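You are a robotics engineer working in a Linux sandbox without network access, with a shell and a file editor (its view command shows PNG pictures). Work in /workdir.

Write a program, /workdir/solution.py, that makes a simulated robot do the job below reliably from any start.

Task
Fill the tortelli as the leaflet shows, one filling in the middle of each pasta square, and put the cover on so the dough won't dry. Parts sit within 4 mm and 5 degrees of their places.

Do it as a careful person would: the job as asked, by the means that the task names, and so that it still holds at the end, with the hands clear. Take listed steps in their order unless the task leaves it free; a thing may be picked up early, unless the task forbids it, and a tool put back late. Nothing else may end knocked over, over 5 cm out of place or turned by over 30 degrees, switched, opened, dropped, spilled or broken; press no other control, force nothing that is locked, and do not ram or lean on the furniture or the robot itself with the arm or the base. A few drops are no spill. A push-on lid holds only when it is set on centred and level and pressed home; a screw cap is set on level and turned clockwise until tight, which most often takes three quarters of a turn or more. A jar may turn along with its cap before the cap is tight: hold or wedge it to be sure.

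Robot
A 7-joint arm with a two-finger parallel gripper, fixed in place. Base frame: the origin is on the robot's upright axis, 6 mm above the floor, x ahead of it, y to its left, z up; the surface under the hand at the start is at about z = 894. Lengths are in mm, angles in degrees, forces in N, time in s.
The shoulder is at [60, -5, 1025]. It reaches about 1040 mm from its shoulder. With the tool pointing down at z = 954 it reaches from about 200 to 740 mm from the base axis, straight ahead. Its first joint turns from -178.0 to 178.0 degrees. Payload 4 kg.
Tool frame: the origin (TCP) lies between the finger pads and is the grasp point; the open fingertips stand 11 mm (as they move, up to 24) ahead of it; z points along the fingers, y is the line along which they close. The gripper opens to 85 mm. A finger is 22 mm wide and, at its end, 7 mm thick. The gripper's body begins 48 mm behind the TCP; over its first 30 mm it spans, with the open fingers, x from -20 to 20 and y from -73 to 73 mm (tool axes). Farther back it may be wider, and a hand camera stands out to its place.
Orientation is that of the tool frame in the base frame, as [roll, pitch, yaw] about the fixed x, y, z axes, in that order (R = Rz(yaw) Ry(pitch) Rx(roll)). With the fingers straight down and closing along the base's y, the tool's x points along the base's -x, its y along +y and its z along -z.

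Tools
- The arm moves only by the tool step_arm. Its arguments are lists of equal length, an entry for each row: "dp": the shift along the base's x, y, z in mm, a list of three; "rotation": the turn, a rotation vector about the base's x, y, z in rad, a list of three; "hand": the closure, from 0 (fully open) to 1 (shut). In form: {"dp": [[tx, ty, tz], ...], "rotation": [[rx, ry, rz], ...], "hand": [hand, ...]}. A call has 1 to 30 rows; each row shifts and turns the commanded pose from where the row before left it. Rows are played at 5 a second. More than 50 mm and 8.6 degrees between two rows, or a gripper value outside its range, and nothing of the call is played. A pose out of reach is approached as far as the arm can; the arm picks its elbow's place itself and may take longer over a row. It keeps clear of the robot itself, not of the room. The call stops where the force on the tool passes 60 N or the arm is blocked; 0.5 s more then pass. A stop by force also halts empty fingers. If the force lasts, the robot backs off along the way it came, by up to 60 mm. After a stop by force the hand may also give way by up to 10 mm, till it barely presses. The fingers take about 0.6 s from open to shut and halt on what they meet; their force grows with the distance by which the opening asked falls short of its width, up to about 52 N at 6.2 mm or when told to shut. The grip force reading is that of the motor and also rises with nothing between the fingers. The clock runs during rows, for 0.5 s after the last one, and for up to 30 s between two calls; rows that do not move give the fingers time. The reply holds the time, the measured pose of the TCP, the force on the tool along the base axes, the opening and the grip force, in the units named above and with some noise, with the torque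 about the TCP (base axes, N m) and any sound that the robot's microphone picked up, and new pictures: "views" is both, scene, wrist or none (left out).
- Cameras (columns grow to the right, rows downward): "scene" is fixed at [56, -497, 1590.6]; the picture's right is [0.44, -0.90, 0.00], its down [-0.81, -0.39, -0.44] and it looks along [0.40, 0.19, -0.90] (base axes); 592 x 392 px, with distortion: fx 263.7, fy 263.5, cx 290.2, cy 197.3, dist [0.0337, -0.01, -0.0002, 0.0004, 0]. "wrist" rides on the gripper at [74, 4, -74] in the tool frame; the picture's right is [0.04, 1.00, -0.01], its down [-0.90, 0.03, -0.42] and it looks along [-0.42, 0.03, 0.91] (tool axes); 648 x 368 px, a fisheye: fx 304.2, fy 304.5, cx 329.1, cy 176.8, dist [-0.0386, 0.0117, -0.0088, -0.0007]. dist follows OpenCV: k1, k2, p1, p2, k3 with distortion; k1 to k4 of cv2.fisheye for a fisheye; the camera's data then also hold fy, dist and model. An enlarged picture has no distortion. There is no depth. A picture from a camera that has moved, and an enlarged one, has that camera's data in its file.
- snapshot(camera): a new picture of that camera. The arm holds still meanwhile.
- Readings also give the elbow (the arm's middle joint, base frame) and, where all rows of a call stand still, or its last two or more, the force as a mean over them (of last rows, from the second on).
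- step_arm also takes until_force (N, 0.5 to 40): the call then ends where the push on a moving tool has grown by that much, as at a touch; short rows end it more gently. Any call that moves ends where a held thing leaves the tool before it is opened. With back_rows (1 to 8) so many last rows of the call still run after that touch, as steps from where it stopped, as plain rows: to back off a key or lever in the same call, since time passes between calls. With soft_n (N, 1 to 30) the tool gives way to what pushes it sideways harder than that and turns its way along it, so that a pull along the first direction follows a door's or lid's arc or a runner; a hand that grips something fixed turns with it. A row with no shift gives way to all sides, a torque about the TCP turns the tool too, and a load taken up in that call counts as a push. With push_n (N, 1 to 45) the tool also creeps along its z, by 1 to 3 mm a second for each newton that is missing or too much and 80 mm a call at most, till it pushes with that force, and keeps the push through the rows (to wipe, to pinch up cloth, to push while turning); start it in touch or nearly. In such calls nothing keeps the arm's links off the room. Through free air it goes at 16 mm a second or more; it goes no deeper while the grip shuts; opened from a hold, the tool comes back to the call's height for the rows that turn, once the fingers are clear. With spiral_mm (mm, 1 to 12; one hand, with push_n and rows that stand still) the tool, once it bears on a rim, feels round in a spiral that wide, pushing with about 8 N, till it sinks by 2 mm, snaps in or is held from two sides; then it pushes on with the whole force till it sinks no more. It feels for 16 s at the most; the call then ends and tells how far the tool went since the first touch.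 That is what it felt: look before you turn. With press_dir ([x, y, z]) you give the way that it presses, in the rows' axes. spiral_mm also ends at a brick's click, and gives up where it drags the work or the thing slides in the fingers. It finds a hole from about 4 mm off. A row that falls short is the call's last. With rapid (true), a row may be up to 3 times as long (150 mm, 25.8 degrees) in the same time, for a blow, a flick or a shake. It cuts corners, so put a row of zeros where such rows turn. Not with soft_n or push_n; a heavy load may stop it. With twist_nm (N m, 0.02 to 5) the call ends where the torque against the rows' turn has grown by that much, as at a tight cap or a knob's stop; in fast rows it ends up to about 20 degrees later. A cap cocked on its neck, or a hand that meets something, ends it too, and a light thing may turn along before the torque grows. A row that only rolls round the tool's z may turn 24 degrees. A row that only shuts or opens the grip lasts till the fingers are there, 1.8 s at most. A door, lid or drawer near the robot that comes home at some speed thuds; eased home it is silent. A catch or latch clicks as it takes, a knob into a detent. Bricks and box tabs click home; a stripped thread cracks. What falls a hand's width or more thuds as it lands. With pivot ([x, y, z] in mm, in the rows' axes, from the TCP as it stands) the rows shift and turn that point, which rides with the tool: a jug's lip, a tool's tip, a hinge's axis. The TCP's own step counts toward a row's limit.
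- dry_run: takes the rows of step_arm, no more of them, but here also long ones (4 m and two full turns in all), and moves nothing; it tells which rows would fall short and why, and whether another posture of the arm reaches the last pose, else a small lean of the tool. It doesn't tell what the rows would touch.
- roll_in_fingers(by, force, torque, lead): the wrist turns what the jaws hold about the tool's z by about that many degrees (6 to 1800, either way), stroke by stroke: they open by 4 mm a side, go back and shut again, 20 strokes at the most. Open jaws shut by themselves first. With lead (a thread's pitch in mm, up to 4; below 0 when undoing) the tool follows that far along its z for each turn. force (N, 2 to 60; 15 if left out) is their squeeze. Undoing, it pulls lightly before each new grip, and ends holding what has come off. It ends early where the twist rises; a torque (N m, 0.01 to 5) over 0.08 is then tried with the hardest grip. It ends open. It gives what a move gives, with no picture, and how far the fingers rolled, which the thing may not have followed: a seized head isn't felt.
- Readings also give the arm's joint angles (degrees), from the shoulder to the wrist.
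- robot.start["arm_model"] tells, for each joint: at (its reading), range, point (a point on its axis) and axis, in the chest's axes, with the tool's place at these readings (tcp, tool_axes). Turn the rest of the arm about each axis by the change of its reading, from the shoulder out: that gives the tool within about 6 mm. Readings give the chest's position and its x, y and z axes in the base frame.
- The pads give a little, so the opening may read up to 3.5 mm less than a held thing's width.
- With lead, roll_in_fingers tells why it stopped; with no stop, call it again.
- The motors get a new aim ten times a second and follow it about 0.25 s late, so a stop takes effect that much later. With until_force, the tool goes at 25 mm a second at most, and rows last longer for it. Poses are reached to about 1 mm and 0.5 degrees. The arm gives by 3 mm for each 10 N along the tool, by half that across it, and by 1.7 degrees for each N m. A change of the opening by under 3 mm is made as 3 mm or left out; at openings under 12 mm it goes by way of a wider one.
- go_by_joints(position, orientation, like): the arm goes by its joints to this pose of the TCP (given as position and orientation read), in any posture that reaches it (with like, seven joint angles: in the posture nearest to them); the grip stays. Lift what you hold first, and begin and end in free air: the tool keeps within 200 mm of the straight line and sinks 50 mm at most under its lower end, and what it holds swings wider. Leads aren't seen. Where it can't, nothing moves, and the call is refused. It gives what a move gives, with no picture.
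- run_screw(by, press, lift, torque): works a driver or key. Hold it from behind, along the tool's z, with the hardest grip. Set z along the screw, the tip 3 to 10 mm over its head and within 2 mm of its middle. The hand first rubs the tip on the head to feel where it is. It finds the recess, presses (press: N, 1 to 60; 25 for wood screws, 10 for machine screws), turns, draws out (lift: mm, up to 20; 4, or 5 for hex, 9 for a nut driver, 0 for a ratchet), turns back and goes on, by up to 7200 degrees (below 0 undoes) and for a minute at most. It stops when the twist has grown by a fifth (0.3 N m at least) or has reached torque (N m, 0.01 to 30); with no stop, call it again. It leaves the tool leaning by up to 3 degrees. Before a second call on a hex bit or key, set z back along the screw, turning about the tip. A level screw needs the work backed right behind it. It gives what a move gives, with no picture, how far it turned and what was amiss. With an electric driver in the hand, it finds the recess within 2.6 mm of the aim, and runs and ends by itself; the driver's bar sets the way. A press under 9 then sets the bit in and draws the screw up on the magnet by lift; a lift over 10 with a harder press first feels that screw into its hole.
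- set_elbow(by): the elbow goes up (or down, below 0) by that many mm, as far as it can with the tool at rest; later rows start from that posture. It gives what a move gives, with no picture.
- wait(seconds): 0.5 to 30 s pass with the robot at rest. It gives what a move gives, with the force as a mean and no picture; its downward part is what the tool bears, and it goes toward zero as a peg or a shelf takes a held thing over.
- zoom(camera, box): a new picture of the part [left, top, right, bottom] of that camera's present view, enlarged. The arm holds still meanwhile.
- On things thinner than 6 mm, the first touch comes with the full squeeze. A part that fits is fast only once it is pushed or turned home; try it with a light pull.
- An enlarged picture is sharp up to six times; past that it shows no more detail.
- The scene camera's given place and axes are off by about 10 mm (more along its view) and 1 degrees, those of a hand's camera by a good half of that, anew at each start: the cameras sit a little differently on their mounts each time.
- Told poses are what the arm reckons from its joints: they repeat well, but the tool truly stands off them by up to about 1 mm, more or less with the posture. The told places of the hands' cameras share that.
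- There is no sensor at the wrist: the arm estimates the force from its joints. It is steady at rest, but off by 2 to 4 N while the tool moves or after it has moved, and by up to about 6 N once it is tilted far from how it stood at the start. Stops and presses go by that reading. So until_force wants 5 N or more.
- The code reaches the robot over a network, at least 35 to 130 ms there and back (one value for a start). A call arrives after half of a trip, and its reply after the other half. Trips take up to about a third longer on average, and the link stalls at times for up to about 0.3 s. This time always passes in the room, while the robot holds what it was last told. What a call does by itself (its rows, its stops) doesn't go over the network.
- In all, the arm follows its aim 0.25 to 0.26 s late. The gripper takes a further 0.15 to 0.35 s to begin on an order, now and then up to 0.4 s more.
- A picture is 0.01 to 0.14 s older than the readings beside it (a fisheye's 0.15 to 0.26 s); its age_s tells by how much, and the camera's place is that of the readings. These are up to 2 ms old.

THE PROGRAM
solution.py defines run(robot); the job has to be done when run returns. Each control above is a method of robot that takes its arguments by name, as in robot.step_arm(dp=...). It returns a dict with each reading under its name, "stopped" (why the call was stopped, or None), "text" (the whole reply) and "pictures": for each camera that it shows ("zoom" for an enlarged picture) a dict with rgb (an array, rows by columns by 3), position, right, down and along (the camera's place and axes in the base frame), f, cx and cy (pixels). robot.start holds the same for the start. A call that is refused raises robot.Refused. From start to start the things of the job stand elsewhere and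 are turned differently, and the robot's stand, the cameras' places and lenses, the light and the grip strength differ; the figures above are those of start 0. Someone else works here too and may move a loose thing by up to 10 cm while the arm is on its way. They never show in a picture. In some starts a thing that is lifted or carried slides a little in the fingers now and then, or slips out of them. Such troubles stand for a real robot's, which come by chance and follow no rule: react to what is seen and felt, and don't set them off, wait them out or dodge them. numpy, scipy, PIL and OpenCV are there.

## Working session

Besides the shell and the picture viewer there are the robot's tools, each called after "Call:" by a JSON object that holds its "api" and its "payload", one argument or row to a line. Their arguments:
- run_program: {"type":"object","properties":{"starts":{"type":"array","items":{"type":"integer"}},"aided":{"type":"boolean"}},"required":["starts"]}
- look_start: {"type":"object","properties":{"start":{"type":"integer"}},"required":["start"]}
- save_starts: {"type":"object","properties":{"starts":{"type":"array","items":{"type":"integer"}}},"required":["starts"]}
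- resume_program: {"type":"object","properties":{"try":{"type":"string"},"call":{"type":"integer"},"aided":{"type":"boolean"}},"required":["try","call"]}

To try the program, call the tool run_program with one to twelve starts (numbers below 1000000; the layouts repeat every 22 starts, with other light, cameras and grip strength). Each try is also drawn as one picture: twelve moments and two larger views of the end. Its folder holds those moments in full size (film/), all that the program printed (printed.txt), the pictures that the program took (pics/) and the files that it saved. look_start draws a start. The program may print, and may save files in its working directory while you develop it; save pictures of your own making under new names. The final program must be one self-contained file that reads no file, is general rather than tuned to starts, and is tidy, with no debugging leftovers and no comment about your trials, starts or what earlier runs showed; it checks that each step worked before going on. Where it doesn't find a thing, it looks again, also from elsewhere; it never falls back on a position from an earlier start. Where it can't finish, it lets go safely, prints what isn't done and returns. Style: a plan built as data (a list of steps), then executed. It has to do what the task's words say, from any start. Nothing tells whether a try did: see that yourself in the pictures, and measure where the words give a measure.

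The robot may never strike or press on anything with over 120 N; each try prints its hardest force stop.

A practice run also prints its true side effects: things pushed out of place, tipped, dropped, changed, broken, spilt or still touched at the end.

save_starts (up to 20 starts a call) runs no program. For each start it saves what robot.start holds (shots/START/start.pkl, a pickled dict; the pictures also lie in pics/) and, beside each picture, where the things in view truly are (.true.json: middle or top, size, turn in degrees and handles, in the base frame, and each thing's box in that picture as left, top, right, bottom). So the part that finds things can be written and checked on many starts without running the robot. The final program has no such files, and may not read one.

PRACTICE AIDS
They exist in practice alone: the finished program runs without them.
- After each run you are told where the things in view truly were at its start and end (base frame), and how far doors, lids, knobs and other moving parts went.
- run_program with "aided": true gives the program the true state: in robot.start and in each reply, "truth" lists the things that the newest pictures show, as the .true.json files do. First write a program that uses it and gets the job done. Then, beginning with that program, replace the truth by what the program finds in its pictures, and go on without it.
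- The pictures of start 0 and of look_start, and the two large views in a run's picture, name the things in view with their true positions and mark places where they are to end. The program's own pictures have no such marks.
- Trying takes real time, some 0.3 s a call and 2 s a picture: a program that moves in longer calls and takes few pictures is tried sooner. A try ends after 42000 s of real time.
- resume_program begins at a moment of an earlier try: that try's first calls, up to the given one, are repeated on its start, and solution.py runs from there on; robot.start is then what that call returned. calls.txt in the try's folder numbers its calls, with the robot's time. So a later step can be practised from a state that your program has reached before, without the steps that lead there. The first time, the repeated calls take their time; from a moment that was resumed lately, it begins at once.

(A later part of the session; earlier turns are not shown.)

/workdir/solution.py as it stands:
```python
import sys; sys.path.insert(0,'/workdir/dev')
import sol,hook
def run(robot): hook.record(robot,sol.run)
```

```bash
cd /workdir && cat src/i_filler.py src/k_plan.py
```

```text
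# ------------------------------------------------------- filling the squares

FILLING_WIDTH = 31.1
FILLING_HOVER, TIP_CLEARANCE, FINGER_ROOM = 45.0, 1.5, 1.5
PLACED_WITHIN, STILL_WITHIN = 1.8, 3.0


@dataclass
class Grasp:
    """How to take a filling; slide is the way it has to be drawn off a rim first."""
    filling: Filling
    heading: float
    lean: float
    slide: float
    cost: float


class Filler:
    """Brings fillings to the middles of the pasta squares."""

    def __init__(self, bench):
        self.bench, self.arm, self.eye = bench, bench.arm, bench.eye
        self.width = FILLING_WIDTH * bench.board.scale
        self.wide, self.tight = self.width + 6.5, self.width - 5
        self.failed = []

    def grasp_pose(self, foot, heading, lean):
        """The pose in which the pads' lowest corners reach down beside a filling."""
        corner = foot + TIP_CLEARANCE * UP - np.interp(lean, (5, 15), (11, 6.5)) * unit(heading)
        return Pose.putting([-FINGER_HALF_WIDTH, 0, fingertip_reach(self.tight)], corner,
                            heading, lean)

    def strain(self, pose):
        """How awkward it is to come down to a pose; infinite if that can't be done."""
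        poses = pose, pose.shifted(FILLING_HOVER * UP)
        if not all(map(self.bench.allows, poses)):
            return np.inf
        return (0.1 * abs(wrap(pose.heading - self.arm.azimuth(pose.at)))
                + 15 * sum(not self.bench.is_easy(pose) for pose in poses))

    def easiest_heading(self, foot, lean):
        """The strain and the heading with which a filling is best set down at foot."""
        return min((self.strain(self.grasp_pose(foot, heading, lean)), heading)
                   for heading in self.arm.azimuth(foot) + np.arange(-90, 91, 10))

    def finger_room(self, pose, others):
        """The least distance from the closing fingers to the rims and to other fillings."""
        across = np.linspace(self.width / 2, self.wide / 2 + 7.5, 5)
        points = pose.to_base(list(itertools.product(
            np.linspace(-1, 1, 7) * FINGER_HALF_WIDTH, [*across, *-across],
            fingertip_reach(self.wide) - np.array([0, 8]))))
        room = [np.hypot(*(points - foot)[:, :2].T) - self.width / 2
                + 0.6 * np.maximum(points[:, 2] - foot[2] - 11, 0) for foot in others]
        room += [np.maximum(rim.distance(points), points[:, 2] - rim.centre[2])
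                 for rim in (self.bench.board.rim, self.bench.tray) if rim]
        return float(np.min(room))

    def over_rim(self, foot):
        """The place above a foot at which a grasp stays clear of the nearest rim's top."""
        rim = min(filter(None, (self.bench.board.rim, self.bench.tray)),
                  key=lambda rim: rim.distance(foot))
        return at_height(foot, rim.centre[2] + 2.0 - TIP_CLEARANCE)

    def best_grasp(self, filling, lean_costs):
        """The roomiest and easiest way to take a filling, or None if it is out of reach."""
        foot, tray = filling.foot, self.bench.tray
        others = [other.foot for other in self.bench.fillings
                  if other is not filling and flat_distance(other.foot, foot) < 80]
        failed = [grasp for grasp in self.failed if flat_distance(grasp.filling.foot, foot) < 4]

        def room_after(slide, heading, lean):
            end = foot + slide * unit(heading + 90)
            room = self.finger_room(self.grasp_pose(end, heading, lean), others)
            if slide:
                above = self.grasp_pose(self.over_rim(foot) + 2 * UP, heading, lean)
                room = min(room, self.finger_room(above, others),
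                           *(flat_distance(end, other) - self.width for other in others))
            return room

        options = []
        for heading, lean in itertools.product(self.arm.azimuth(foot) + np.arange(-95, 96, 5),
                                               lean_costs):
            pose = self.grasp_pose(foot, heading, lean)
            overhang = max(0, tray.beyond(pose.to_base(self.eye.mount.origin))) if tray else 0
            repeats = sum(abs(wrap(grasp.heading - heading, 180)) < 20 for grasp in failed)
            cost = self.strain(pose) + lean_costs[lean] + 0.08 * overhang + 30 * repeats
            options += [Grasp(filling, heading, lean, slide, cost + 45 * bool(slide) + abs(slide))
                        for slide in (0, 10, -10, 16, -16)]
        best = None
        for grasp in sorted(options, key=lambda grasp: grasp.cost):
            if grasp.cost >= (best.cost if best else np.inf):
                break
            room = room_after(grasp.slide, grasp.heading, grasp.lean)
            grasp.cost += 7 * max(0, 3.5 - room) + 40 * max(0, FINGER_ROOM - room)
            if best is None or grasp.cost < best.cost:
                best = grasp
        return best

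    def nearest(self, fillings, place, within):
        near = [filling for filling in fillings if flat_distance(filling.foot, place) < within]
        return min(near, key=lambda filling: flat_distance(filling.foot, place), default=None)

    def candidates(self, kind, edge, number):
        """The known fillings that may go to a square: the one on it, else strays, else any."""
        bench = self.bench
        free = [filling for filling in bench.fillings if filling.kind == kind]
        placed = {n: self.nearest(free, bench.board.square(edge, n), 25) for n in range(1, 6)}
        if placed[number]:
            return [placed[number]]
        free = [filling for filling in free if filling not in placed.values()]
        in_the_way = self.nearest(free, bench.board.square(edge, number), 48)
        strays = [filling for filling in free if bench.tray and bench.tray.beyond(filling.foot) > 0]
        return [in_the_way] if in_the_way else strays or free

    def search(self, *square):
        """Look over the bench until a filling for a square shows, then take a closer look."""
        bench = self.bench
        for picture in itertools.chain(bench.sweep(25), bench.sweep(42), bench.sweep(10)):
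            found = bench.note_fillings(picture)
            wanted = self.candidates(*square)
            if wanted:
                group = [filling.foot for filling in {*found, *wanted}
                         if flat_distance(filling.foot, wanted[0].foot) < 300
                         and (bench.board.rim.beyond(filling.foot) > 0 or filling is wanted[0])]
                bench.survey((np.min(group, 0) + np.max(group, 0)) / 2)
                if self.candidates(*square):
                    return
        raise GiveUp("no filling of that kind is to be seen")

    def choose(self, kind, edge, number):
        """The grasp of the filling that is best taken next; far ones go first."""
        if not self.candidates(kind, edge, number):
            self.search(kind, edge, number)
        target = self.bench.board.square(edge, number)
        lean_costs = {lean: self.easiest_heading(target, lean)[0] + 0.4 * lean
                      for lean in range(0, 51, 5)}
        grasps = [self.best_grasp(filling, lean_costs)
                  for filling in self.candidates(kind, edge, number)]
        if not any(grasps):
            raise GiveUp("the filling or its square is out of reach")
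        return min(filter(None, grasps), key=lambda grasp: grasp.cost
                   - 0.1 * flat_distance(grasp.filling.foot, self.arm.shoulder))

    def look_at(self, kind, place, within):
        """The filling that a new picture shows near a place, or None."""
        picture = self.eye.look()
        if self.bench.board.rim.beyond(place) < 0 and not self.bench.track_board(picture):
            return None
        found = self.bench.note_fillings(picture, [place])
        return self.nearest([filling for filling in found if filling.kind == kind], place, within)

    def approach(self, grasp):
        """Hover over a filling and measure it anew. False if it is no longer there."""
        kind, foot = grasp.filling.kind, grasp.filling.foot
        self.arm.opening = self.wide
        hover = self.grasp_pose(foot + FILLING_HOVER * UP, grasp.heading, grasp.lean)
        if not self.bench.travel(hover):
            self.failed.append(grasp)
            self.bench.back_off()
            return False
        grasp.filling = self.look_at(kind, foot, 4.5)
        if grasp.filling is None:
            tray = self.bench.tray
            self.bench.survey(tray.centre if tray and tray.beyond(foot) < 0 else foot)
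        return grasp.filling is not None

    def straddle(self, pose):
        """Lower the open fingers round a filling. False if they land on something."""
        self.arm.move(pose.shifted(18 * UP), 120)
        self.arm.feel(pose, 25, 7)
        return self.arm.pose.at[2] - pose.at[2] < 3.5

    def draw_off_rim(self, grasp):
        """Slide a filling, held by its top, to where the fingers fit beside it."""
        pose = self.grasp_pose(self.over_rim(grasp.filling.foot), grasp.heading, grasp.lean)
        if self.straddle(pose):
            self.arm.set_opening(self.width - 9)
            self.arm.feel(self.arm.pose.shifted(grasp.slide * unit(grasp.heading + 90)), 20, 8)
            self.arm.set_opening(self.wide)
        self.failed.append(grasp)
        self.arm.rise(FILLING_HOVER - 8)
        self.look_at(grasp.filling.kind, grasp.filling.foot, 25)

    def pick(self, grasp):
        """Grip and lift a filling. Returns where its foot is in the tool frame, or None."""
        foot = grasp.filling.foot
        if self.straddle(self.grasp_pose(foot, grasp.heading, grasp.lean)):
            self.arm.set_opening(self.tight)
        in_hand = self.arm.pose.to_tool(foot) * [1, 0, 1]
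        if self.arm.opening == self.tight and self.arm.holds():
            self.bench.fillings.remove(grasp.filling)
        else:
            in_hand = None
            self.failed.append(grasp)
            self.arm.set_opening(self.wide)
        self.arm.rise(FILLING_HOVER)
        return in_hand

    def carry(self, in_hand, lean, edge, number):
        """Bring the held filling over a square. Returns the pose that sets it down, or None."""
        bench = self.bench
        for _ in range(4):
            heading = self.easiest_heading(bench.board.square(edge, number), lean)[1]
            hover = Pose.putting(in_hand, bench.board.square(edge, number) + FILLING_HOVER * UP,
                                 heading, lean)
            arrived = self.arm.holds() and bench.travel(hover)
            if not self.arm.holds():
                return None
            if arrived:
                picture = self.eye.look()
                body = itertools.product((-16, 16), (-16, 16), (0, 12))
                picture.hide(self.arm.pose.to_base(in_hand) + list(body) @ level_axes(heading).T)
                if bench.track_board(picture):
                    return Pose.putting(in_hand, bench.board.square(edge, number), heading, lean)
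                bench.relocate_board()
        raise GiveUp("the square can't be reached")

    def set_down(self, pose):
        """Lower the held filling onto the pasta, without pressing it in, and let go."""
        self.arm.move(pose.shifted(9 * UP), 120)
        if self.arm.holds():
            self.arm.feel(pose, 12, 6)
        self.arm.set_opening(self.wide)
        self.arm.rise(pose.at[2] + FILLING_HOVER - self.arm.pose.at[2])

    def is_centred(self, filling, edge, number):
        return bool(filling) and flat_distance(
            filling.foot, self.bench.board.square(edge, number)) < PLACED_WITHIN

    def fill(self, kind, edge, number):
        """One go at a square. True if its filling is then seen in its middle."""
        grasp = self.choose(kind, edge, number)
        print('GRASP', kind, edge, number, grasp.filling.foot.round(1), round(grasp.heading - self.arm.azimuth(grasp.filling.foot)), grasp.lean, grasp.slide, round(grasp.cost))  # DEBUG
        if not self.approach(grasp):
            return False
        if self.is_centred(grasp.filling, edge, number):
            return True
        if grasp.slide:
            self.draw_off_rim(grasp)
            return False
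        in_hand = self.pick(grasp)
        if in_hand is None:
            return False
        pose = self.carry(in_hand, grasp.lean, edge, number)
        if pose is None:
            self.arm.opening = self.wide
            self.bench.survey(at_height(self.arm.pose.at, self.bench.table))
            return False
        self.set_down(pose)
        filling = self.look_at(kind, self.bench.board.square(edge, number), 30)
        print('PLACED', filling and (filling.foot - self.bench.board.square(edge, number)).round(1))  # DEBUG
        if filling is None:
            self.bench.survey(self.bench.board.centre)
        return self.is_centred(filling, edge, number)

    def misfilled(self, squares):
        """Look over the board, half by half. Returns the squares that aren't as they should be."""
        bench = self.bench
        self.arm.opening = FULL_GAP
        for end in (-1, 1):
            found = bench.survey(bench.board.to_base([end * SQUARE, 0, 0]), 250)
            squares = [(kind, edge, number) for kind, edge, number in squares
                       if (number - 3) * end < 0 or not self.nearest(
                           [filling for filling in found if filling.kind == kind],
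                           bench.board.square(edge, number), STILL_WITHIN)]
        print('MISFILLED', squares)  # DEBUG
        return squares


# ------------------------------------------------------------------ the plan

@dataclass
class Step:
    """attempt(*arguments) has one go at the goal and tells whether it was seen to be met."""
    goal: str
    attempt: Callable
    arguments: tuple = ()
    tries_left: int = 14
    done: bool = False
    trouble: str = "it didn't work out"


def make_plan(bench, recipe):
    """The steps for a recipe, which lists a kind of filling and an edge for each row."""
    filler, coverer = Filler(bench), Coverer(bench)

    def fill(*square):
        filled = filler.fill(*square)
        check.done = check.done and filled
        return filled

    def reopen_misfilled():
        wrong = filler.misfilled([step.arguments for step in fills if step.done])
        for step in fills:
            step.done = step.done and step.arguments not in wrong
        return True

    fills = []
    for kind, edge in recipe:
        far_first = sorted(range(1, 6), key=lambda number: -flat_distance(
            bench.board.square(edge, number), bench.arm.shoulder))
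        fills += [Step(f"a {kind} filling on square {number} along the {edge} edge",
                       fill, (kind, edge, number)) for number in far_first]
    check = Step("a last check of the fillings", reopen_misfilled)
    return [Step("the board uncovered for filling", coverer.clear_board), *fills, check,
            Step("the cover on the board", coverer.put_on)]


def execute(plan, bench):
    """Work on the first open step until none is left; a setback opens the checks again."""
    while step := next((step for step in plan if step.tries_left and not step.done), None):
        step.tries_left -= 1
        try:
            step.done = step.attempt(*step.arguments)
        except Setback:
            for check in plan:
                check.done = check.done and bool(check.arguments)
        except (GiveUp, bench.robot.Refused) as trouble:
            print('TROUBLE', trouble)  # DEBUG
            step.tries_left, step.trouble = step.tries_left // 8, str(trouble)
            bench.let_go()


def run(robot):
    bench = Bench(robot)
    try:
        bench.board = bench.spot_board()
        bench.locate_leaflet()
        bench.calibrate()
        plan = make_plan(bench, bench.read_leaflet())
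    except (GiveUp, robot.Refused) as trouble:
        print(f"Not done: the fillings and the cover ({trouble}).")
        return
    execute(plan, bench)
    bench.let_go()
    for step in plan:
        if not step.done:
            print(f"Not done: {step.goal} ({step.trouble}).")
    if all(step.done for step in plan):
        print("Done: the tortelli are filled and covered.")
```

```bash
cd /workdir && cat src/j_coverer.py dev/hook.py dev/load.py dev/show.py dev/tr.py
```

```text
# ------------------------------------------------------ putting the cover on

PAD_MIDDLE, KNOB_GRIP_DEPTH = np.array([0.0, 0.0, 10.0]), 7.0
COVER_LIFT = 55.0
# Farther from its shoulder the arm lacks the strength to lift the cover.
LIFTING_REACH = 860.0


class Coverer:
    """Carries the cover by its knob and seats it between the board's rims."""

    def __init__(self, bench):
        self.bench, self.arm, self.eye = bench, bench.arm, bench.eye
        self.scale, self.reach = bench.board.scale, LIFTING_REACH
        self.lowest = bench.table + KNOB_TOP * self.scale
        self.cover = self.parking = None
        self.failed = []

    @property
    def seat(self):
        """The cover as it is to end."""
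        board = self.bench.board
        return Cover(board.to_base([0, 0, LINER_TOP + KNOB_TOP - PASTA_TOP]), board.yaw, self.scale)

    def lies_clear(self):
        return self.cover.rim.gap_to(self.bench.board.rim) > -RIM_WIDTH

    def beside_board(self, picture):
        """Blank out the board and the leaflet, whose lines would pass for the cover's edges."""
        rim = self.bench.board.rim
        outline = replace(rim, half=rim.half + 1).outline(8)
        picture.hide(np.vstack([outline, outline - RIM_TOP * UP]))
        return self.bench.past_leaflet(picture)

    def knob_at_rest(self, picture, near):
        """The knob of a cover that has been put down; on the bench its height is known."""
        top = fit_knob(picture, near, self.scale)
        if top is not None and top[2] < self.lowest + 4:
            return meet_level(picture.origin, top - picture.origin, self.lowest)
        return top

    def identify(self, near):
        """The cover whose knob a new picture shows near a place, or None."""
        picture = self.eye.zoom(near, 440)
        knob = self.knob_at_rest(picture, near)
        if knob is None:
            return None
        cover, framing = fit_cover(self.beside_board(picture), knob, self.scale)
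        print('COVER', knob.round(1), round(cover.yaw, 1), DEBUG['tilt'], DEBUG['score'])  # DEBUG
        if self.bench.board.rim.beyond(knob) < -30:
            return cover if framing > 5 else replace(self.seat, knob=knob)
        return cover if framing > 9 else None

    def locate(self):
        """Search the bench for the cover."""
        bench = self.bench
        self.arm.set_opening(FULL_GAP)
        bench.back_off()
        bench.locate_leaflet()
        for picture in itertools.chain(bench.sweep(50), bench.sweep(30), bench.sweep(65)):
            for knob in find_knobs(picture, self.lowest, self.scale)[:3]:
                cover = self.identify(knob)
                if cover:
                    bench.view(cover.knob, 240, lean=30)
                    return self.identify(cover.knob) or cover
        raise GiveUp("the cover is nowhere to be seen")

    def grasp_pose(self, cover, heading, lean):
        return Pose.putting(PAD_MIDDLE, cover.knob - KNOB_GRIP_DEPTH * UP, heading, lean)

    def room_around(self, outline):
        """The least distance from the cover's outline to the leaflet, the wall and the robot."""
        leaflet = self.bench.leaflet
        points = outline - COVER_TOP * self.scale * UP
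        to_robot = np.hypot(*(points - self.arm.shoulder)[:, :2].T) - 110
        return np.min([leaflet.distance(points), leaflet.wall_distance(points), to_robot])

    def route(self, start, end, cover):
        """Poses that take a cover, held at start, to end clear of the leaflet; or None."""
        outline = start.to_tool(cover.rim.outline(8))
        margin = min(30, *(self.room_around(pose.to_base(outline)) - 2 for pose in (start, end)))

        def is_free(route):
            poses = (self.arm.between(a, b, share) for a, b in zip([start] + route, route)
                     for share in np.linspace(0.05, 0.95, 16))
            return all(self.room_around(pose.to_base(outline)) > margin
                       and self.bench.allows(pose, 10) for pose in poses)

        out = unit(self.bench.leaflet.yaw - 90)
        for first, last in sorted(itertools.product((0, 40, 80, 130, 190, 260), repeat=2), key=sum):
            route = [pose.shifted(by * out) for pose, by in ((start, first), (end, last)) if by]
            if is_free(route + [end]):
                return route + [end]
        return None

    def choose(self, cover, goal):
        """The heading and lean to take the cover with, and the turn that brings it to goal."""
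        bench, turn = self.bench, wrap(goal.yaw - cover.yaw, 180)
        radial = self.arm.azimuth(cover.knob)
        options = []
        for heading, lean, turn in itertools.product(
                radial + np.arange(-90, 91, 5), range(20, 77, 4), (turn, wrap(turn + 180))):
            ends = self.grasp_pose(cover, heading, lean), self.grasp_pose(goal, heading + turn, lean)
            poses = [pose.shifted(by * UP) for by in (COVER_LIFT, 0) for pose in ends]
            off_radial = np.array([heading - radial, heading + turn - self.arm.azimuth(goal.knob)])
            if abs(off_radial[1]) < 110 and all(map(bench.allows, poses)):
                cost = (abs(lean - 28) + (off_radial ** 2).sum() / 200
                        + 10 * sum(not bench.is_easy(pose) for pose in poses)
                        + 40 * sum(abs(heading - other[0]) < 12 and abs(lean - other[1]) < 6
                                   for other in self.failed))
                options.append((cost, heading, lean, turn, poses[:2]))
        lifted = replace(cover, knob=cover.knob + COVER_LIFT * UP)
        for _, heading, lean, turn, ends in sorted(options, key=lambda option: option[0])[:60]:
            if self.route(*ends, lifted):
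                return heading, lean, turn
        raise GiveUp("the arm can't move the cover from where it lies")

    def pick(self, goal):
        """Grip the cover's knob. Returns the pose that brings the cover to goal, or None."""
        arm, expected = self.arm, self.cover
        heading, lean, turn = self.choose(expected, goal)
        print('KNOB', round(heading - self.arm.azimuth(expected.knob)), lean, round(turn))  # DEBUG
        arm.opening = FULL_GAP
        if not self.bench.travel(self.grasp_pose(expected, heading, lean).shifted(COVER_LIFT * UP)):
            self.failed.append((heading, lean))
            self.bench.back_off()
            return None
        knob = self.knob_at_rest(self.eye.zoom(expected.knob, 150), expected.knob)
        print('HOVER', None if knob is None else (knob - expected.knob).round(1))  # DEBUG
        if knob is None or flat_distance(knob, expected.knob) > 6:
            self.cover = None
            return None
        self.cover = replace(expected, knob=knob)
        pose = self.grasp_pose(self.cover, heading, lean)
        arm.move(pose.shifted(28 * UP), 120)
        arm.opening = 55
        arm.feel(pose, 25, 8)
        if arm.is_at(pose):
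            arm.set_opening(0)
        if arm.opening == 0 and arm.holds():
            in_hand = arm.pose.to_tool(knob) * [1, 0, 1]
            self.cover.knob = arm.pose.to_base(in_hand)
            return Pose.putting(in_hand, goal.knob, arm.pose.heading + turn, arm.pose.lean)
        self.failed.append((heading, lean))
        self.release()
        self.cover = None
        return None

    def haul(self, pose, speed=130):
        """Move with the cover in the hand. False if the arm falls short or loses it."""
        arm, before = self.arm, self.arm.pose
        arrived = arm.move(pose, speed)
        self.cover = Cover(arm.pose.to_base(before.to_tool(self.cover.knob)),
                           self.cover.yaw + arm.pose.heading - before.heading, self.scale)
        return arrived and arm.holds()

    def lift(self):
        lifted = self.haul(self.arm.pose.shifted(COVER_LIFT * UP), 80)
        if self.arm.holds() and not lifted:
            self.reach -= 40
        return lifted

    def carry(self, end):
        """Bring the lifted cover over the pose that is to set it down."""
        route = self.route(self.arm.pose, end.shifted(COVER_LIFT * UP), self.cover)
        return bool(route) and all(map(self.haul, route))

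    def lower(self, pose):
        """Lower the held cover until it bears. Returns how far short of pose that is."""
        arm = self.arm
        if arm.pose.at[2] > pose.at[2] + 25:
            arm.feel(pose.shifted(20 * UP), 25, 8)
        for _ in range(2):
            if arm.pose.at[2] > pose.at[2] + 1.5:
                arm.feel(pose.shifted(-4 * UP), 10, 6)
                print('DOWN', (arm.pose.at - pose.at).round(1), round(wrap(arm.pose.heading - pose.heading), 2))  # DEBUG
        return arm.pose.at[2] - pose.at[2]

    def release(self):
        self.arm.set_opening(55)
        self.arm.opening = FULL_GAP
        self.arm.rise(COVER_LIFT)

    def put_down(self, end):
        """Put the cover down, if it is still in the hand, at end or as near as it gets."""
        arm = self.arm
        if arm.holds() and flat_distance(arm.pose.at, end.at) > 10:
            self.carry(end)
        if arm.holds():
            self.lower(replace(arm.pose, at=at_height(arm.pose.at, end.at[2])))
        self.release()
        self.cover = None

    def nearer_place(self):
        """Where the cover can be slid to, by the shortest way, to be within lifting reach."""
        cover, board = self.cover, self.bench.board.rim

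        def room(shift):
            rim = replace(cover, knob=cover.knob + shift).rim
            return np.array([rim.gap_to(board), self.room_around(rim.outline(8))])

        needed = np.minimum([15, 25], room(0) - 2)
        inward = self.arm.azimuth(cover.knob) + 180
        for length, turn in itertools.product(range(20, 330, 10), sorted(range(-70, 71, 5), key=abs)):
            shift = length * unit(inward + turn)
            if (flat_distance(cover.knob + shift, self.arm.shoulder) < self.reach - 20 and all(
                    (room(share * shift) > needed).all() for share in np.linspace(0.1, 1, 10))):
                return replace(cover, knob=cover.knob + shift)
        raise GiveUp("the cover lies too far away")

    def draw_near(self):
        end = self.pick(self.nearer_place())
        if end:
            self.arm.rise(2)
            self.arm.feel(end.shifted(2 * UP), 25, 12)
            self.put_down(replace(end, at=at_height(self.arm.pose.at, end.at[2])))

    def sees_board(self, picture):
        """Is the board still in its place? Glare on the cover may hide its grid."""
        return self.bench.track_board(picture) or bare_share(picture, self.bench.board) < 0.08

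    def line_up(self):
        """Bring the held cover over its seat by sight. Returns the pose that seats it, or None."""
        arm = self.arm
        for _ in range(4):
            picture = self.eye.zoom(self.cover.knob, 400)
            knob = fit_knob(picture, self.cover.knob, self.scale)
            print('HAND', None if knob is None else (knob - self.cover.knob).round(1), end=' ')  # DEBUG
            knob = self.cover.knob if knob is None else knob
            picture.hide(knob + 18 * spokes(np.arange(0, 360, 45)) @ np.eye(2, 3))
            if not self.sees_board(picture):
                print('NO BOARD', DEBUG.get('fit'))  # DEBUG
                return None
            was = self.cover.yaw  # DEBUG
            self.cover = fit_cover(self.beside_board(picture), knob, self.scale, self.cover.yaw)[0]
            turn = wrap(self.seat.yaw - self.cover.yaw, 180)
            pose = Pose.putting(arm.pose.to_tool(knob), self.seat.knob, arm.pose.heading + turn,
                                arm.pose.lean)
            print(round(self.cover.yaw - was, 2), DEBUG['tilt'], DEBUG['score'], DEBUG['fit'], 'fix', (pose.at - arm.pose.at).round(1), round(turn, 2))  # DEBUG
            if abs(turn) < 0.6 and flat_distance(pose.at, arm.pose.at) < 2.5:
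                break
            if not self.haul(replace(pose, at=at_height(pose.at, arm.pose.at[2])), 60):
                return None
        return pose

    def lower_into_seat(self):
        """False, with the cover up again, if it can't be brought down to the board's rims."""
        pose = self.line_up()
        over = self.arm.pose
        if pose and self.lower(pose) < 14 and self.arm.holds():
            return True
        self.arm.move(over, 80)
        return False

    def is_seated(self):
        """Sight the knob from two sides: it stands higher where the cover lies on a rim."""
        planes, offsets = [], []
        for lean in (55, 5):
            self.bench.view(self.seat.knob, 220, lean=lean)
            picture = self.eye.zoom(self.seat.knob, 380)
            knob = fit_knob(picture, self.seat.knob, self.scale)
            if knob is None or not self.sees_board(picture):
                self.cover = None
                raise Setback
            planes.append(picture.plane_through(knob))
            offsets.append(planes[-1] @ (knob - self.seat.knob))
            print('SIGHT', round(self.arm.pose.lean), (knob - self.seat.knob).round(1), DEBUG['fit'])  # DEBUG
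        offset = np.linalg.lstsq(np.vstack(planes), np.hstack(offsets), rcond=None)[0]
        print('SEAT', offset.round(1))  # DEBUG
        self.cover = replace(self.seat, knob=self.seat.knob + offset)
        return offset[2] < 2.0 and np.hypot(*offset[:2]) < 3.8

    def clear_board(self):
        """One go at getting the cover off the board. True once it is seen lying beside it."""
        if self.parking is None:
            return True
        self.cover = self.cover or self.locate()
        if self.lies_clear():
            return True
        end = self.pick(self.parking)
        if end:
            grip = self.arm.pose
            self.put_down(end if self.lift() else grip)
        return False

    def put_on(self):
        """One go at covering the board. True if the cover is then seen in its seat."""
        self.cover = self.cover or self.locate()
        if flat_distance(self.cover.knob, self.arm.shoulder) > self.reach:
            self.draw_near()
            return False
        if self.lies_clear():
            self.parking = self.cover
        end = self.pick(self.seat)
        if end is None:
            return False
        grip = self.arm.pose
        if not (self.lift() and self.carry(end) and self.lower_into_seat()):
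            self.put_down(grip)
            raise Setback
        self.release()
        return self.is_seated()


"""Development recorder: wraps the robot, logs calls and keeps replies."""
import pickle,numpy as np,io,contextlib,traceback,sys
class Spy:
    def __init__(s,robot):
        s._r=robot; s.start=robot.start; s.Refused=robot.Refused; s.calls=[]; s.tag=''; s.log=open('log.txt','w')
    def __getattr__(s,name):
        def call(**kw):
            st=[f.name for f in traceback.extract_stack() if f.filename.endswith('sol.py') and not f.name.startswith('<')]
            try: r=getattr(s._r,name)(**kw)
            except s.Refused as e: print('REFUSED',name,str(e)[:200],file=s.log); raise
            s.calls.append(dict(name=name,kw=kw,reply=r,stack=st,tag=s.tag))
            o=f"{len(s.calls)} {'/'.join(st[-4:])}"
            if 'position' in r: o+=f" t{r['time_s']} p{r['position']} q{np.round(r['joint angles']).astype(int).tolist()} F{r['contact_force']} g{r['finger_gap']} {(r['stopped'] or '')[:70]}"+''.join(f' {k}:{v}' for k,v in r.items() if 'sound' in k or 'heard' in k)
            elif name=='dry_run': o+=' '+r['text'][:300]
            print(o.replace(', ',','),file=s.log,flush=True)
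            return r
        return call
def record(robot,fn):
    spy=Spy(robot); out=sys.stdout
    import sol
    orig=sol.make_plan
    def mp(b,steps):
        spy.notes=dict(shift=b.eye.shift,turn=b.eye.turn,board=dict(vars(b.board)),leaflet=dict(vars(b.leaflet)),steps=steps); return orig(b,steps)
    sol.make_plan=mp
    try:
        with contextlib.redirect_stdout(spy.log): fn(spy)
    except Exception as e:
        traceback.print_exc(file=spy.log); print('EXC',repr(e)[:150])
    finally:
        sol.make_plan=orig; spy.log.close(); pickle.dump(dict(start=robot.start,calls=spy.calls,notes=spy.__dict__.get('notes')),open('data.pkl','wb'))
import sys; sys.path[:0]=['/workdir/dev','/workdir']
import sol,pickle,json,glob,types,time
from sol import *
from mont import mont
LAY=json.load(open('/workdir/dev/layouts.json'))
def truth(s,n): return [t for t in LAY[str(s%22)] if n in t['name']]
class Run:
        s.path=path; s.start_no=int(path.rstrip('/').split('start')[-1]); d=pickle.load(open(path+'/data.pkl','rb')); s.calls=d['calls']; s.notes=d['notes']; s.start=d['start']
        if s.notes: s.board=Board(**s.notes['board']); s.leaflet=Leaflet(**s.notes['leaflet'])
    def pics(s,tag=None,name=None,raw=False,fn=None,only=None):
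        rob=types.SimpleNamespace(start=s.start); arm=Arm(rob); eye=Eye(rob,arm); out=[]
        if s.notes and not raw: eye.shift,eye.turn=s.notes['shift'],s.notes['turn']
        for n,c in enumerate(s.calls,1):
            r=c['reply']
            if 'position' in r and c['name']!='dry_run': arm.note(r)
            if r.get('pictures') and c['kw'].get('camera')=='wrist' and tag in(None,c['tag']) and name in(None,c['name']) and (fn is None or fn in c['stack']) and (only is None or n in only):
                p=eye.develop(list(r['pictures'].values())[0]); p.n=n; p.truth=r.get('truth'); p.pose=arm.pose; p.tool=arm.axes; p.gap=arm.gap; p.stack=c['stack']; out.append(p)
        return out
def bgr(im): return np.ascontiguousarray(np.clip(im,0,255).astype(np.uint8)[...,::-1])
from load import *
ims=[];L=[]
for a in sys.argv[3:]:
    d,ns=a.split(':'); R=Run(glob.glob('/workdir/runs/'+d.replace('_','_start'))[0])
    for p in R.pics(only=[int(n) for n in ns.split(',')]):
        im=bgr(p.rgb); c,_=cv2.findContours(p.usable,cv2.RETR_LIST,cv2.CHAIN_APPROX_SIMPLE); cv2.drawContours(im,c,-1,(255,0,255),1)
        ims.append(im); L.append(f'{d}:{p.n}')
mont(ims,int(sys.argv[1]),'/workdir/view/a.png',float(sys.argv[2]),L)
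from load import *
R=Run(glob.glob('/workdir/runs/'+sys.argv[1].replace('_','_start'))[0]); a,b=int(sys.argv[2]),int(sys.argv[3])
T=[t for t in R.start['truth'] if 'board' in t['name']][0]
print('table err',round(R.board.table-T['foot_top_z'][0],1),'scale',round(R.board.scale,3),T['size'],[(t['name'][:9],t['size'],t['foot_top_z']) for t in R.start['truth'] if 'tray' in t['name']]+[(t['size'],t['foot_top_z']) for t in R.start['truth'] if 'frozen' in t['name']][::5])
for n,c in enumerate(R.calls,1):
    r=c['reply']
    if 'position' in r: pos=r['position']
    if a<=n<=b and r.get('pictures') and r.get('truth'):
        print(n,np.round(pos),[(t['name'][-12:-5],*t['centre'],t['yaw'],t['tilt']) for t in r['truth'] if any(w in t['name'] for w in sys.argv[4:]) or 'frozen' in t['name'] and flat_distance(t['centre'],pos)<30])
```

```bash
cd /workdir && cat dev/t_grip.py; ls runs/015_start48 runs/017_start45; for r in 015_start48 015_start44 016_start45 017_start45; do echo == $r; grep -vE '^[0-9]+ ' runs/$r/log.txt | cut -c1-200 | head -50; done
```

```text
from load import *
for s in (44,45,48,49):
    R=Run(f'/workdir/runs/015_start{s}'); w=FILLING_WIDTH*R.board.scale; t=0; o=f'{s} floor {R.board.table+4:.1f} true {[t["foot_top_z"][0] for t in R.start["truth"] if "frozen" in t["name"]][0]}'
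    for n,c in enumerate(R.calls,1):
        r=c['reply']
        if 'time_s' not in r: continue
        dt=r['time_s']-t; t=r['time_s']
        if 'feel' in c['stack']: o+=f"\n  #{n} z{r['position'][2]}"
        if c['stack'][-1]=='set_opening':
            ask=85*(1-c['kw']['hand'][0])
            if ask<w: d=w-ask
            if d<5.1 and d>1.9: o+=(f" |{d:.1f} " if ask<w else ' o')+f"{dt:.1f}s,{w-r['finger_gap']:.1f}/{r['grip_force']:.0f},z{r['contact_force'][2]:.0f}{'!' if r['stopped'] else ''}"
    print(o)
R=Run(f'/workdir/runs/015_start48')
for n,c in enumerate(R.calls,1):
    if c['reply'].get('stopped') or c['reply'].get('grip_force',0)>42 and n<75: print(n,c['reply']['text'].split('chest axes')[1][50:])
runs/015_start48:
calls.txt
data.pkl
film
film.png
log.txt
pics
printed.txt
solution.py

runs/017_start45:
calls.txt
film
film.png
out.txt
printed.txt
solution.py
== 015_start48
CAL [ 1.  -1.9  8.7] [0.43 0.   0.73] Board(centre=array([ 506.54971082, -418.3931042 ,  910.83096575]), yaw=np.float64(-22.30556329463117), scale=np.float64(1.01272118961406)) 0.05825672381930651 [18
X spin w31.5 l5: 1:0.7/0 1.5:1.6/1 2:1.6/1 2.5:1.8/3 3:1.8/5 3.5:2.2/7!
X chic w31.5 l5: 1:0.3/1 1.5:0.7/4 2:1.1/5 2.5:1.1/6 3:-7.0/0!
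X spin w31.5 l0: 1:0.7/2 1.5:0.7/2 2:1.1/3 2.5:5.5/43 3:3.1/0 3.5:3.1/0 4:4.0/2 5:4.2/3 6:5.1/11 7:4.7/10 8:5.5/18 10:5.5/30 14:8.4/40 30:13.0/75
== 015_start44
CAL [-3.  -2.2  1.6] [-0.25  0.38  0.4 ] Board(centre=array([ 477.91660803, -360.72321248,  902.11188084]), yaw=np.float64(-125.38478979844723), scale=np.float64(1.005156846525536)) 0.0501968116505332
X spin w31.3 l0: 1:0.9/2 1.5:0.9/1 2:1.2/3 2.5:1.9/6 3:1.9/6 3.5:1.9/7 4:2.2/11 5:2.5/14 6:2.5/21 7:3.4/26 8:4.0/27 10:5.6/35 14:7.7/43 30:14.6/80
X chic w31.3 l15: 1:0.6/1 1.5:0.9/2 2:1.2/5 2.5:1.2/6 3:1.2/7 3.5:0.6/0 4:4.0/0 5:4.9/1 6:5.3/3 7:7.4/0!
X spin w31.3 l0: 1:0.9/0 1.5:0.9/0 2:1.9/2 2.5:2.2/5 3:2.2/5 3.5:2.2/7 4:2.5/8 5:2.5/12 6:3.4/18 7:3.7/23 8:4.9/25 10:6.2/28 14:9.0/37 30:17.4/79
== 016_start45
== 017_start45grep: runs/016_start45/log.txt: No such file or directory
grep: runs/017_start45/log.txt: No such file or directory
```

```bash
cd /workdir && python -c "
import json
L=json.load(open('dev/layouts.json'))
for t in L['1']: print(t)
" | cut -c1-330 | head -20; ls runs/017_start45/*.py 2>/dev/null; cat runs/017_start45/solution.py 2>/dev/null
```

```text
{'name': 'lined tortelli board', 'centre': [582.0, -128.0, 906.0], 'size': [374.0, 175.0, 14.0], 'yaw': 2.0, 'tilt': 0, 'foot_top_z': [899.0, 913.0], 'box': [264, 96, 373, 167]}
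{'name': 'frozen chickpea filling', 'centre': [573.0, 233.0, 914.0], 'size': [30.0, 30.0, 22.0], 'yaw': -134.0, 'tilt': 0, 'foot_top_z': [903.0, 925.0], 'box': [237, 181, 247, 190]}
{'name': 'frozen chickpea filling', 'centre': [548.0, 185.0, 914.0], 'size': [30.0, 30.0, 22.0], 'yaw': 118.0, 'tilt': 0, 'foot_top_z': [903.0, 925.0], 'box': [254, 177, 264, 185]}
{'name': 'frozen chickpea filling', 'centre': [584.0, 158.0, 914.0], 'size': [30.0, 30.0, 22.0], 'yaw': 110.0, 'tilt': 0, 'foot_top_z': [903.0, 925.0], 'box': [253, 166, 263, 174]}
{'name': 'frozen chickpea filling', 'centre': [639.0, 236.0, 914.0], 'size': [30.0, 30.0, 22.0], 'yaw': 38.0, 'tilt': 0, 'foot_top_z': [903.0, 925.0], 'box': [223, 171, 233, 180]}
{'name': 'frozen chickpea filling', 'centre': [520.0, 152.0, 914.0], 'size': [30.0, 30.0, 22.0], 'yaw': -57.0, 'tilt': 0, 'foot_top_z': [903.0, 925.0], 'box': [268, 175, 277, 184]}
{'name': 'frozen spinach filling', 'centre': [468.0, 149.0, 914.0], 'size': [30.0, 30.0, 22.0], 'yaw': 72.0, 'tilt': 0, 'foot_top_z': [903.0, 925.0], 'box': [280, 183, 290, 193]}
{'name': 'frozen spinach filling', 'centre': [709.0, 220.0, 914.0], 'size': [30.0, 30.0, 22.0], 'yaw': -49.0, 'tilt': 0, 'foot_top_z': [903.0, 925.0], 'box': [214, 157, 223, 165]}
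{'name': 'frozen spinach filling', 'centre': [717.0, 153.0, 914.0], 'size': [30.0, 30.0, 22.0], 'yaw': 83.0, 'tilt': 0, 'foot_top_z': [903.0, 925.0], 'box': [229, 146, 238, 153]}
{'name': 'frozen spinach filling', 'centre': [635.0, 169.0, 914.0], 'size': [30.0, 30.0, 22.0], 'yaw': 77.0, 'tilt': 0, 'foot_top_z': [903.0, 925.0], 'box': [241, 160, 250, 168]}
{'name': 'frozen spinach filling', 'centre': [477.0, 222.0, 914.0], 'size': [30.0, 30.0, 22.0], 'yaw': -142.0, 'tilt': 0, 'foot_top_z': [903.0, 925.0], 'box': [260, 196, 271, 205]}
{'name': 'clear pasta cover', 'centre': [696.0, -452.0, 932.0], 'size': [355.0, 156.0, 66.0], 'yaw': 5.0, 'tilt': 0, 'foot_top_z': [899.0, 965.0], 'box': [305, 52, 394, 103]}
{'name': 'filling tray', 'centre': [589.0, 181.0, 905.0], 'size': [145.0, 308.0, 12.0], 'yaw': -84.0, 'tilt': 0, 'foot_top_z': [899.0, 911.0], 'box': [192, 178, 284, 234]}
{'name': 'black top knob', 'centre': [535.0, 350.0, 913.0], 'size': [28.0, 28.0, 28.0], 'yaw': -79.0, 'tilt': 0, 'foot_top_z': [899.0, 927.0], 'box': [193, 186, 202, 195]}
{'name': 'thumb nut', 'centre': [594.0, 424.0, 908.0], 'size': [28.0, 28.0, 17.0], 'yaw': -112.0, 'tilt': 0, 'foot_top_z': [899.0, 916.0], 'box': [196, 176, 203, 183]}
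{'name': 'wooden cross handle', 'centre': [670.0, 373.0, 907.0], 'size': [148.0, 26.0, 16.0], 'yaw': -68.0, 'tilt': 0, 'foot_top_z': [899.0, 915.0], 'box': [207, 173, 242, 181]}
runs/017_start45/solution.py
import numpy as np,pickle
def run(robot):
    T=[robot.start['time_s']]
    def go(gaps,dz=0):
        n=len(gaps)
        r=robot.step_arm(dp=[[0,0,dz/n]]*n,rotation=[[0,0,0]]*n,hand=[1-g/85 for g in gaps])
        dt=r['time_s']-T[0]; T[0]=r['time_s']; return f"{dt:.1f}:{r['finger_gap']:.1f}/{r['grip_force']:.0f}"+('!' if r['stopped'] else ''),r
    f=open('out.txt','w'); z=robot.start['position'][2]
    for goal,ask,n in ((932,27,14),(932,25,14),(930.5,27,12),(930.5,25,12),(929,27,10),(928,27,10)):
        o=[]; z=go([36.5]*2,goal-z)[1]['position'][2]
        for i in range(n):
            s,r=go([ask]*2); o.append(s); z=go([36.5]*2)[1]['position'][2]
        print(goal,z,ask,*o,file=f)
```

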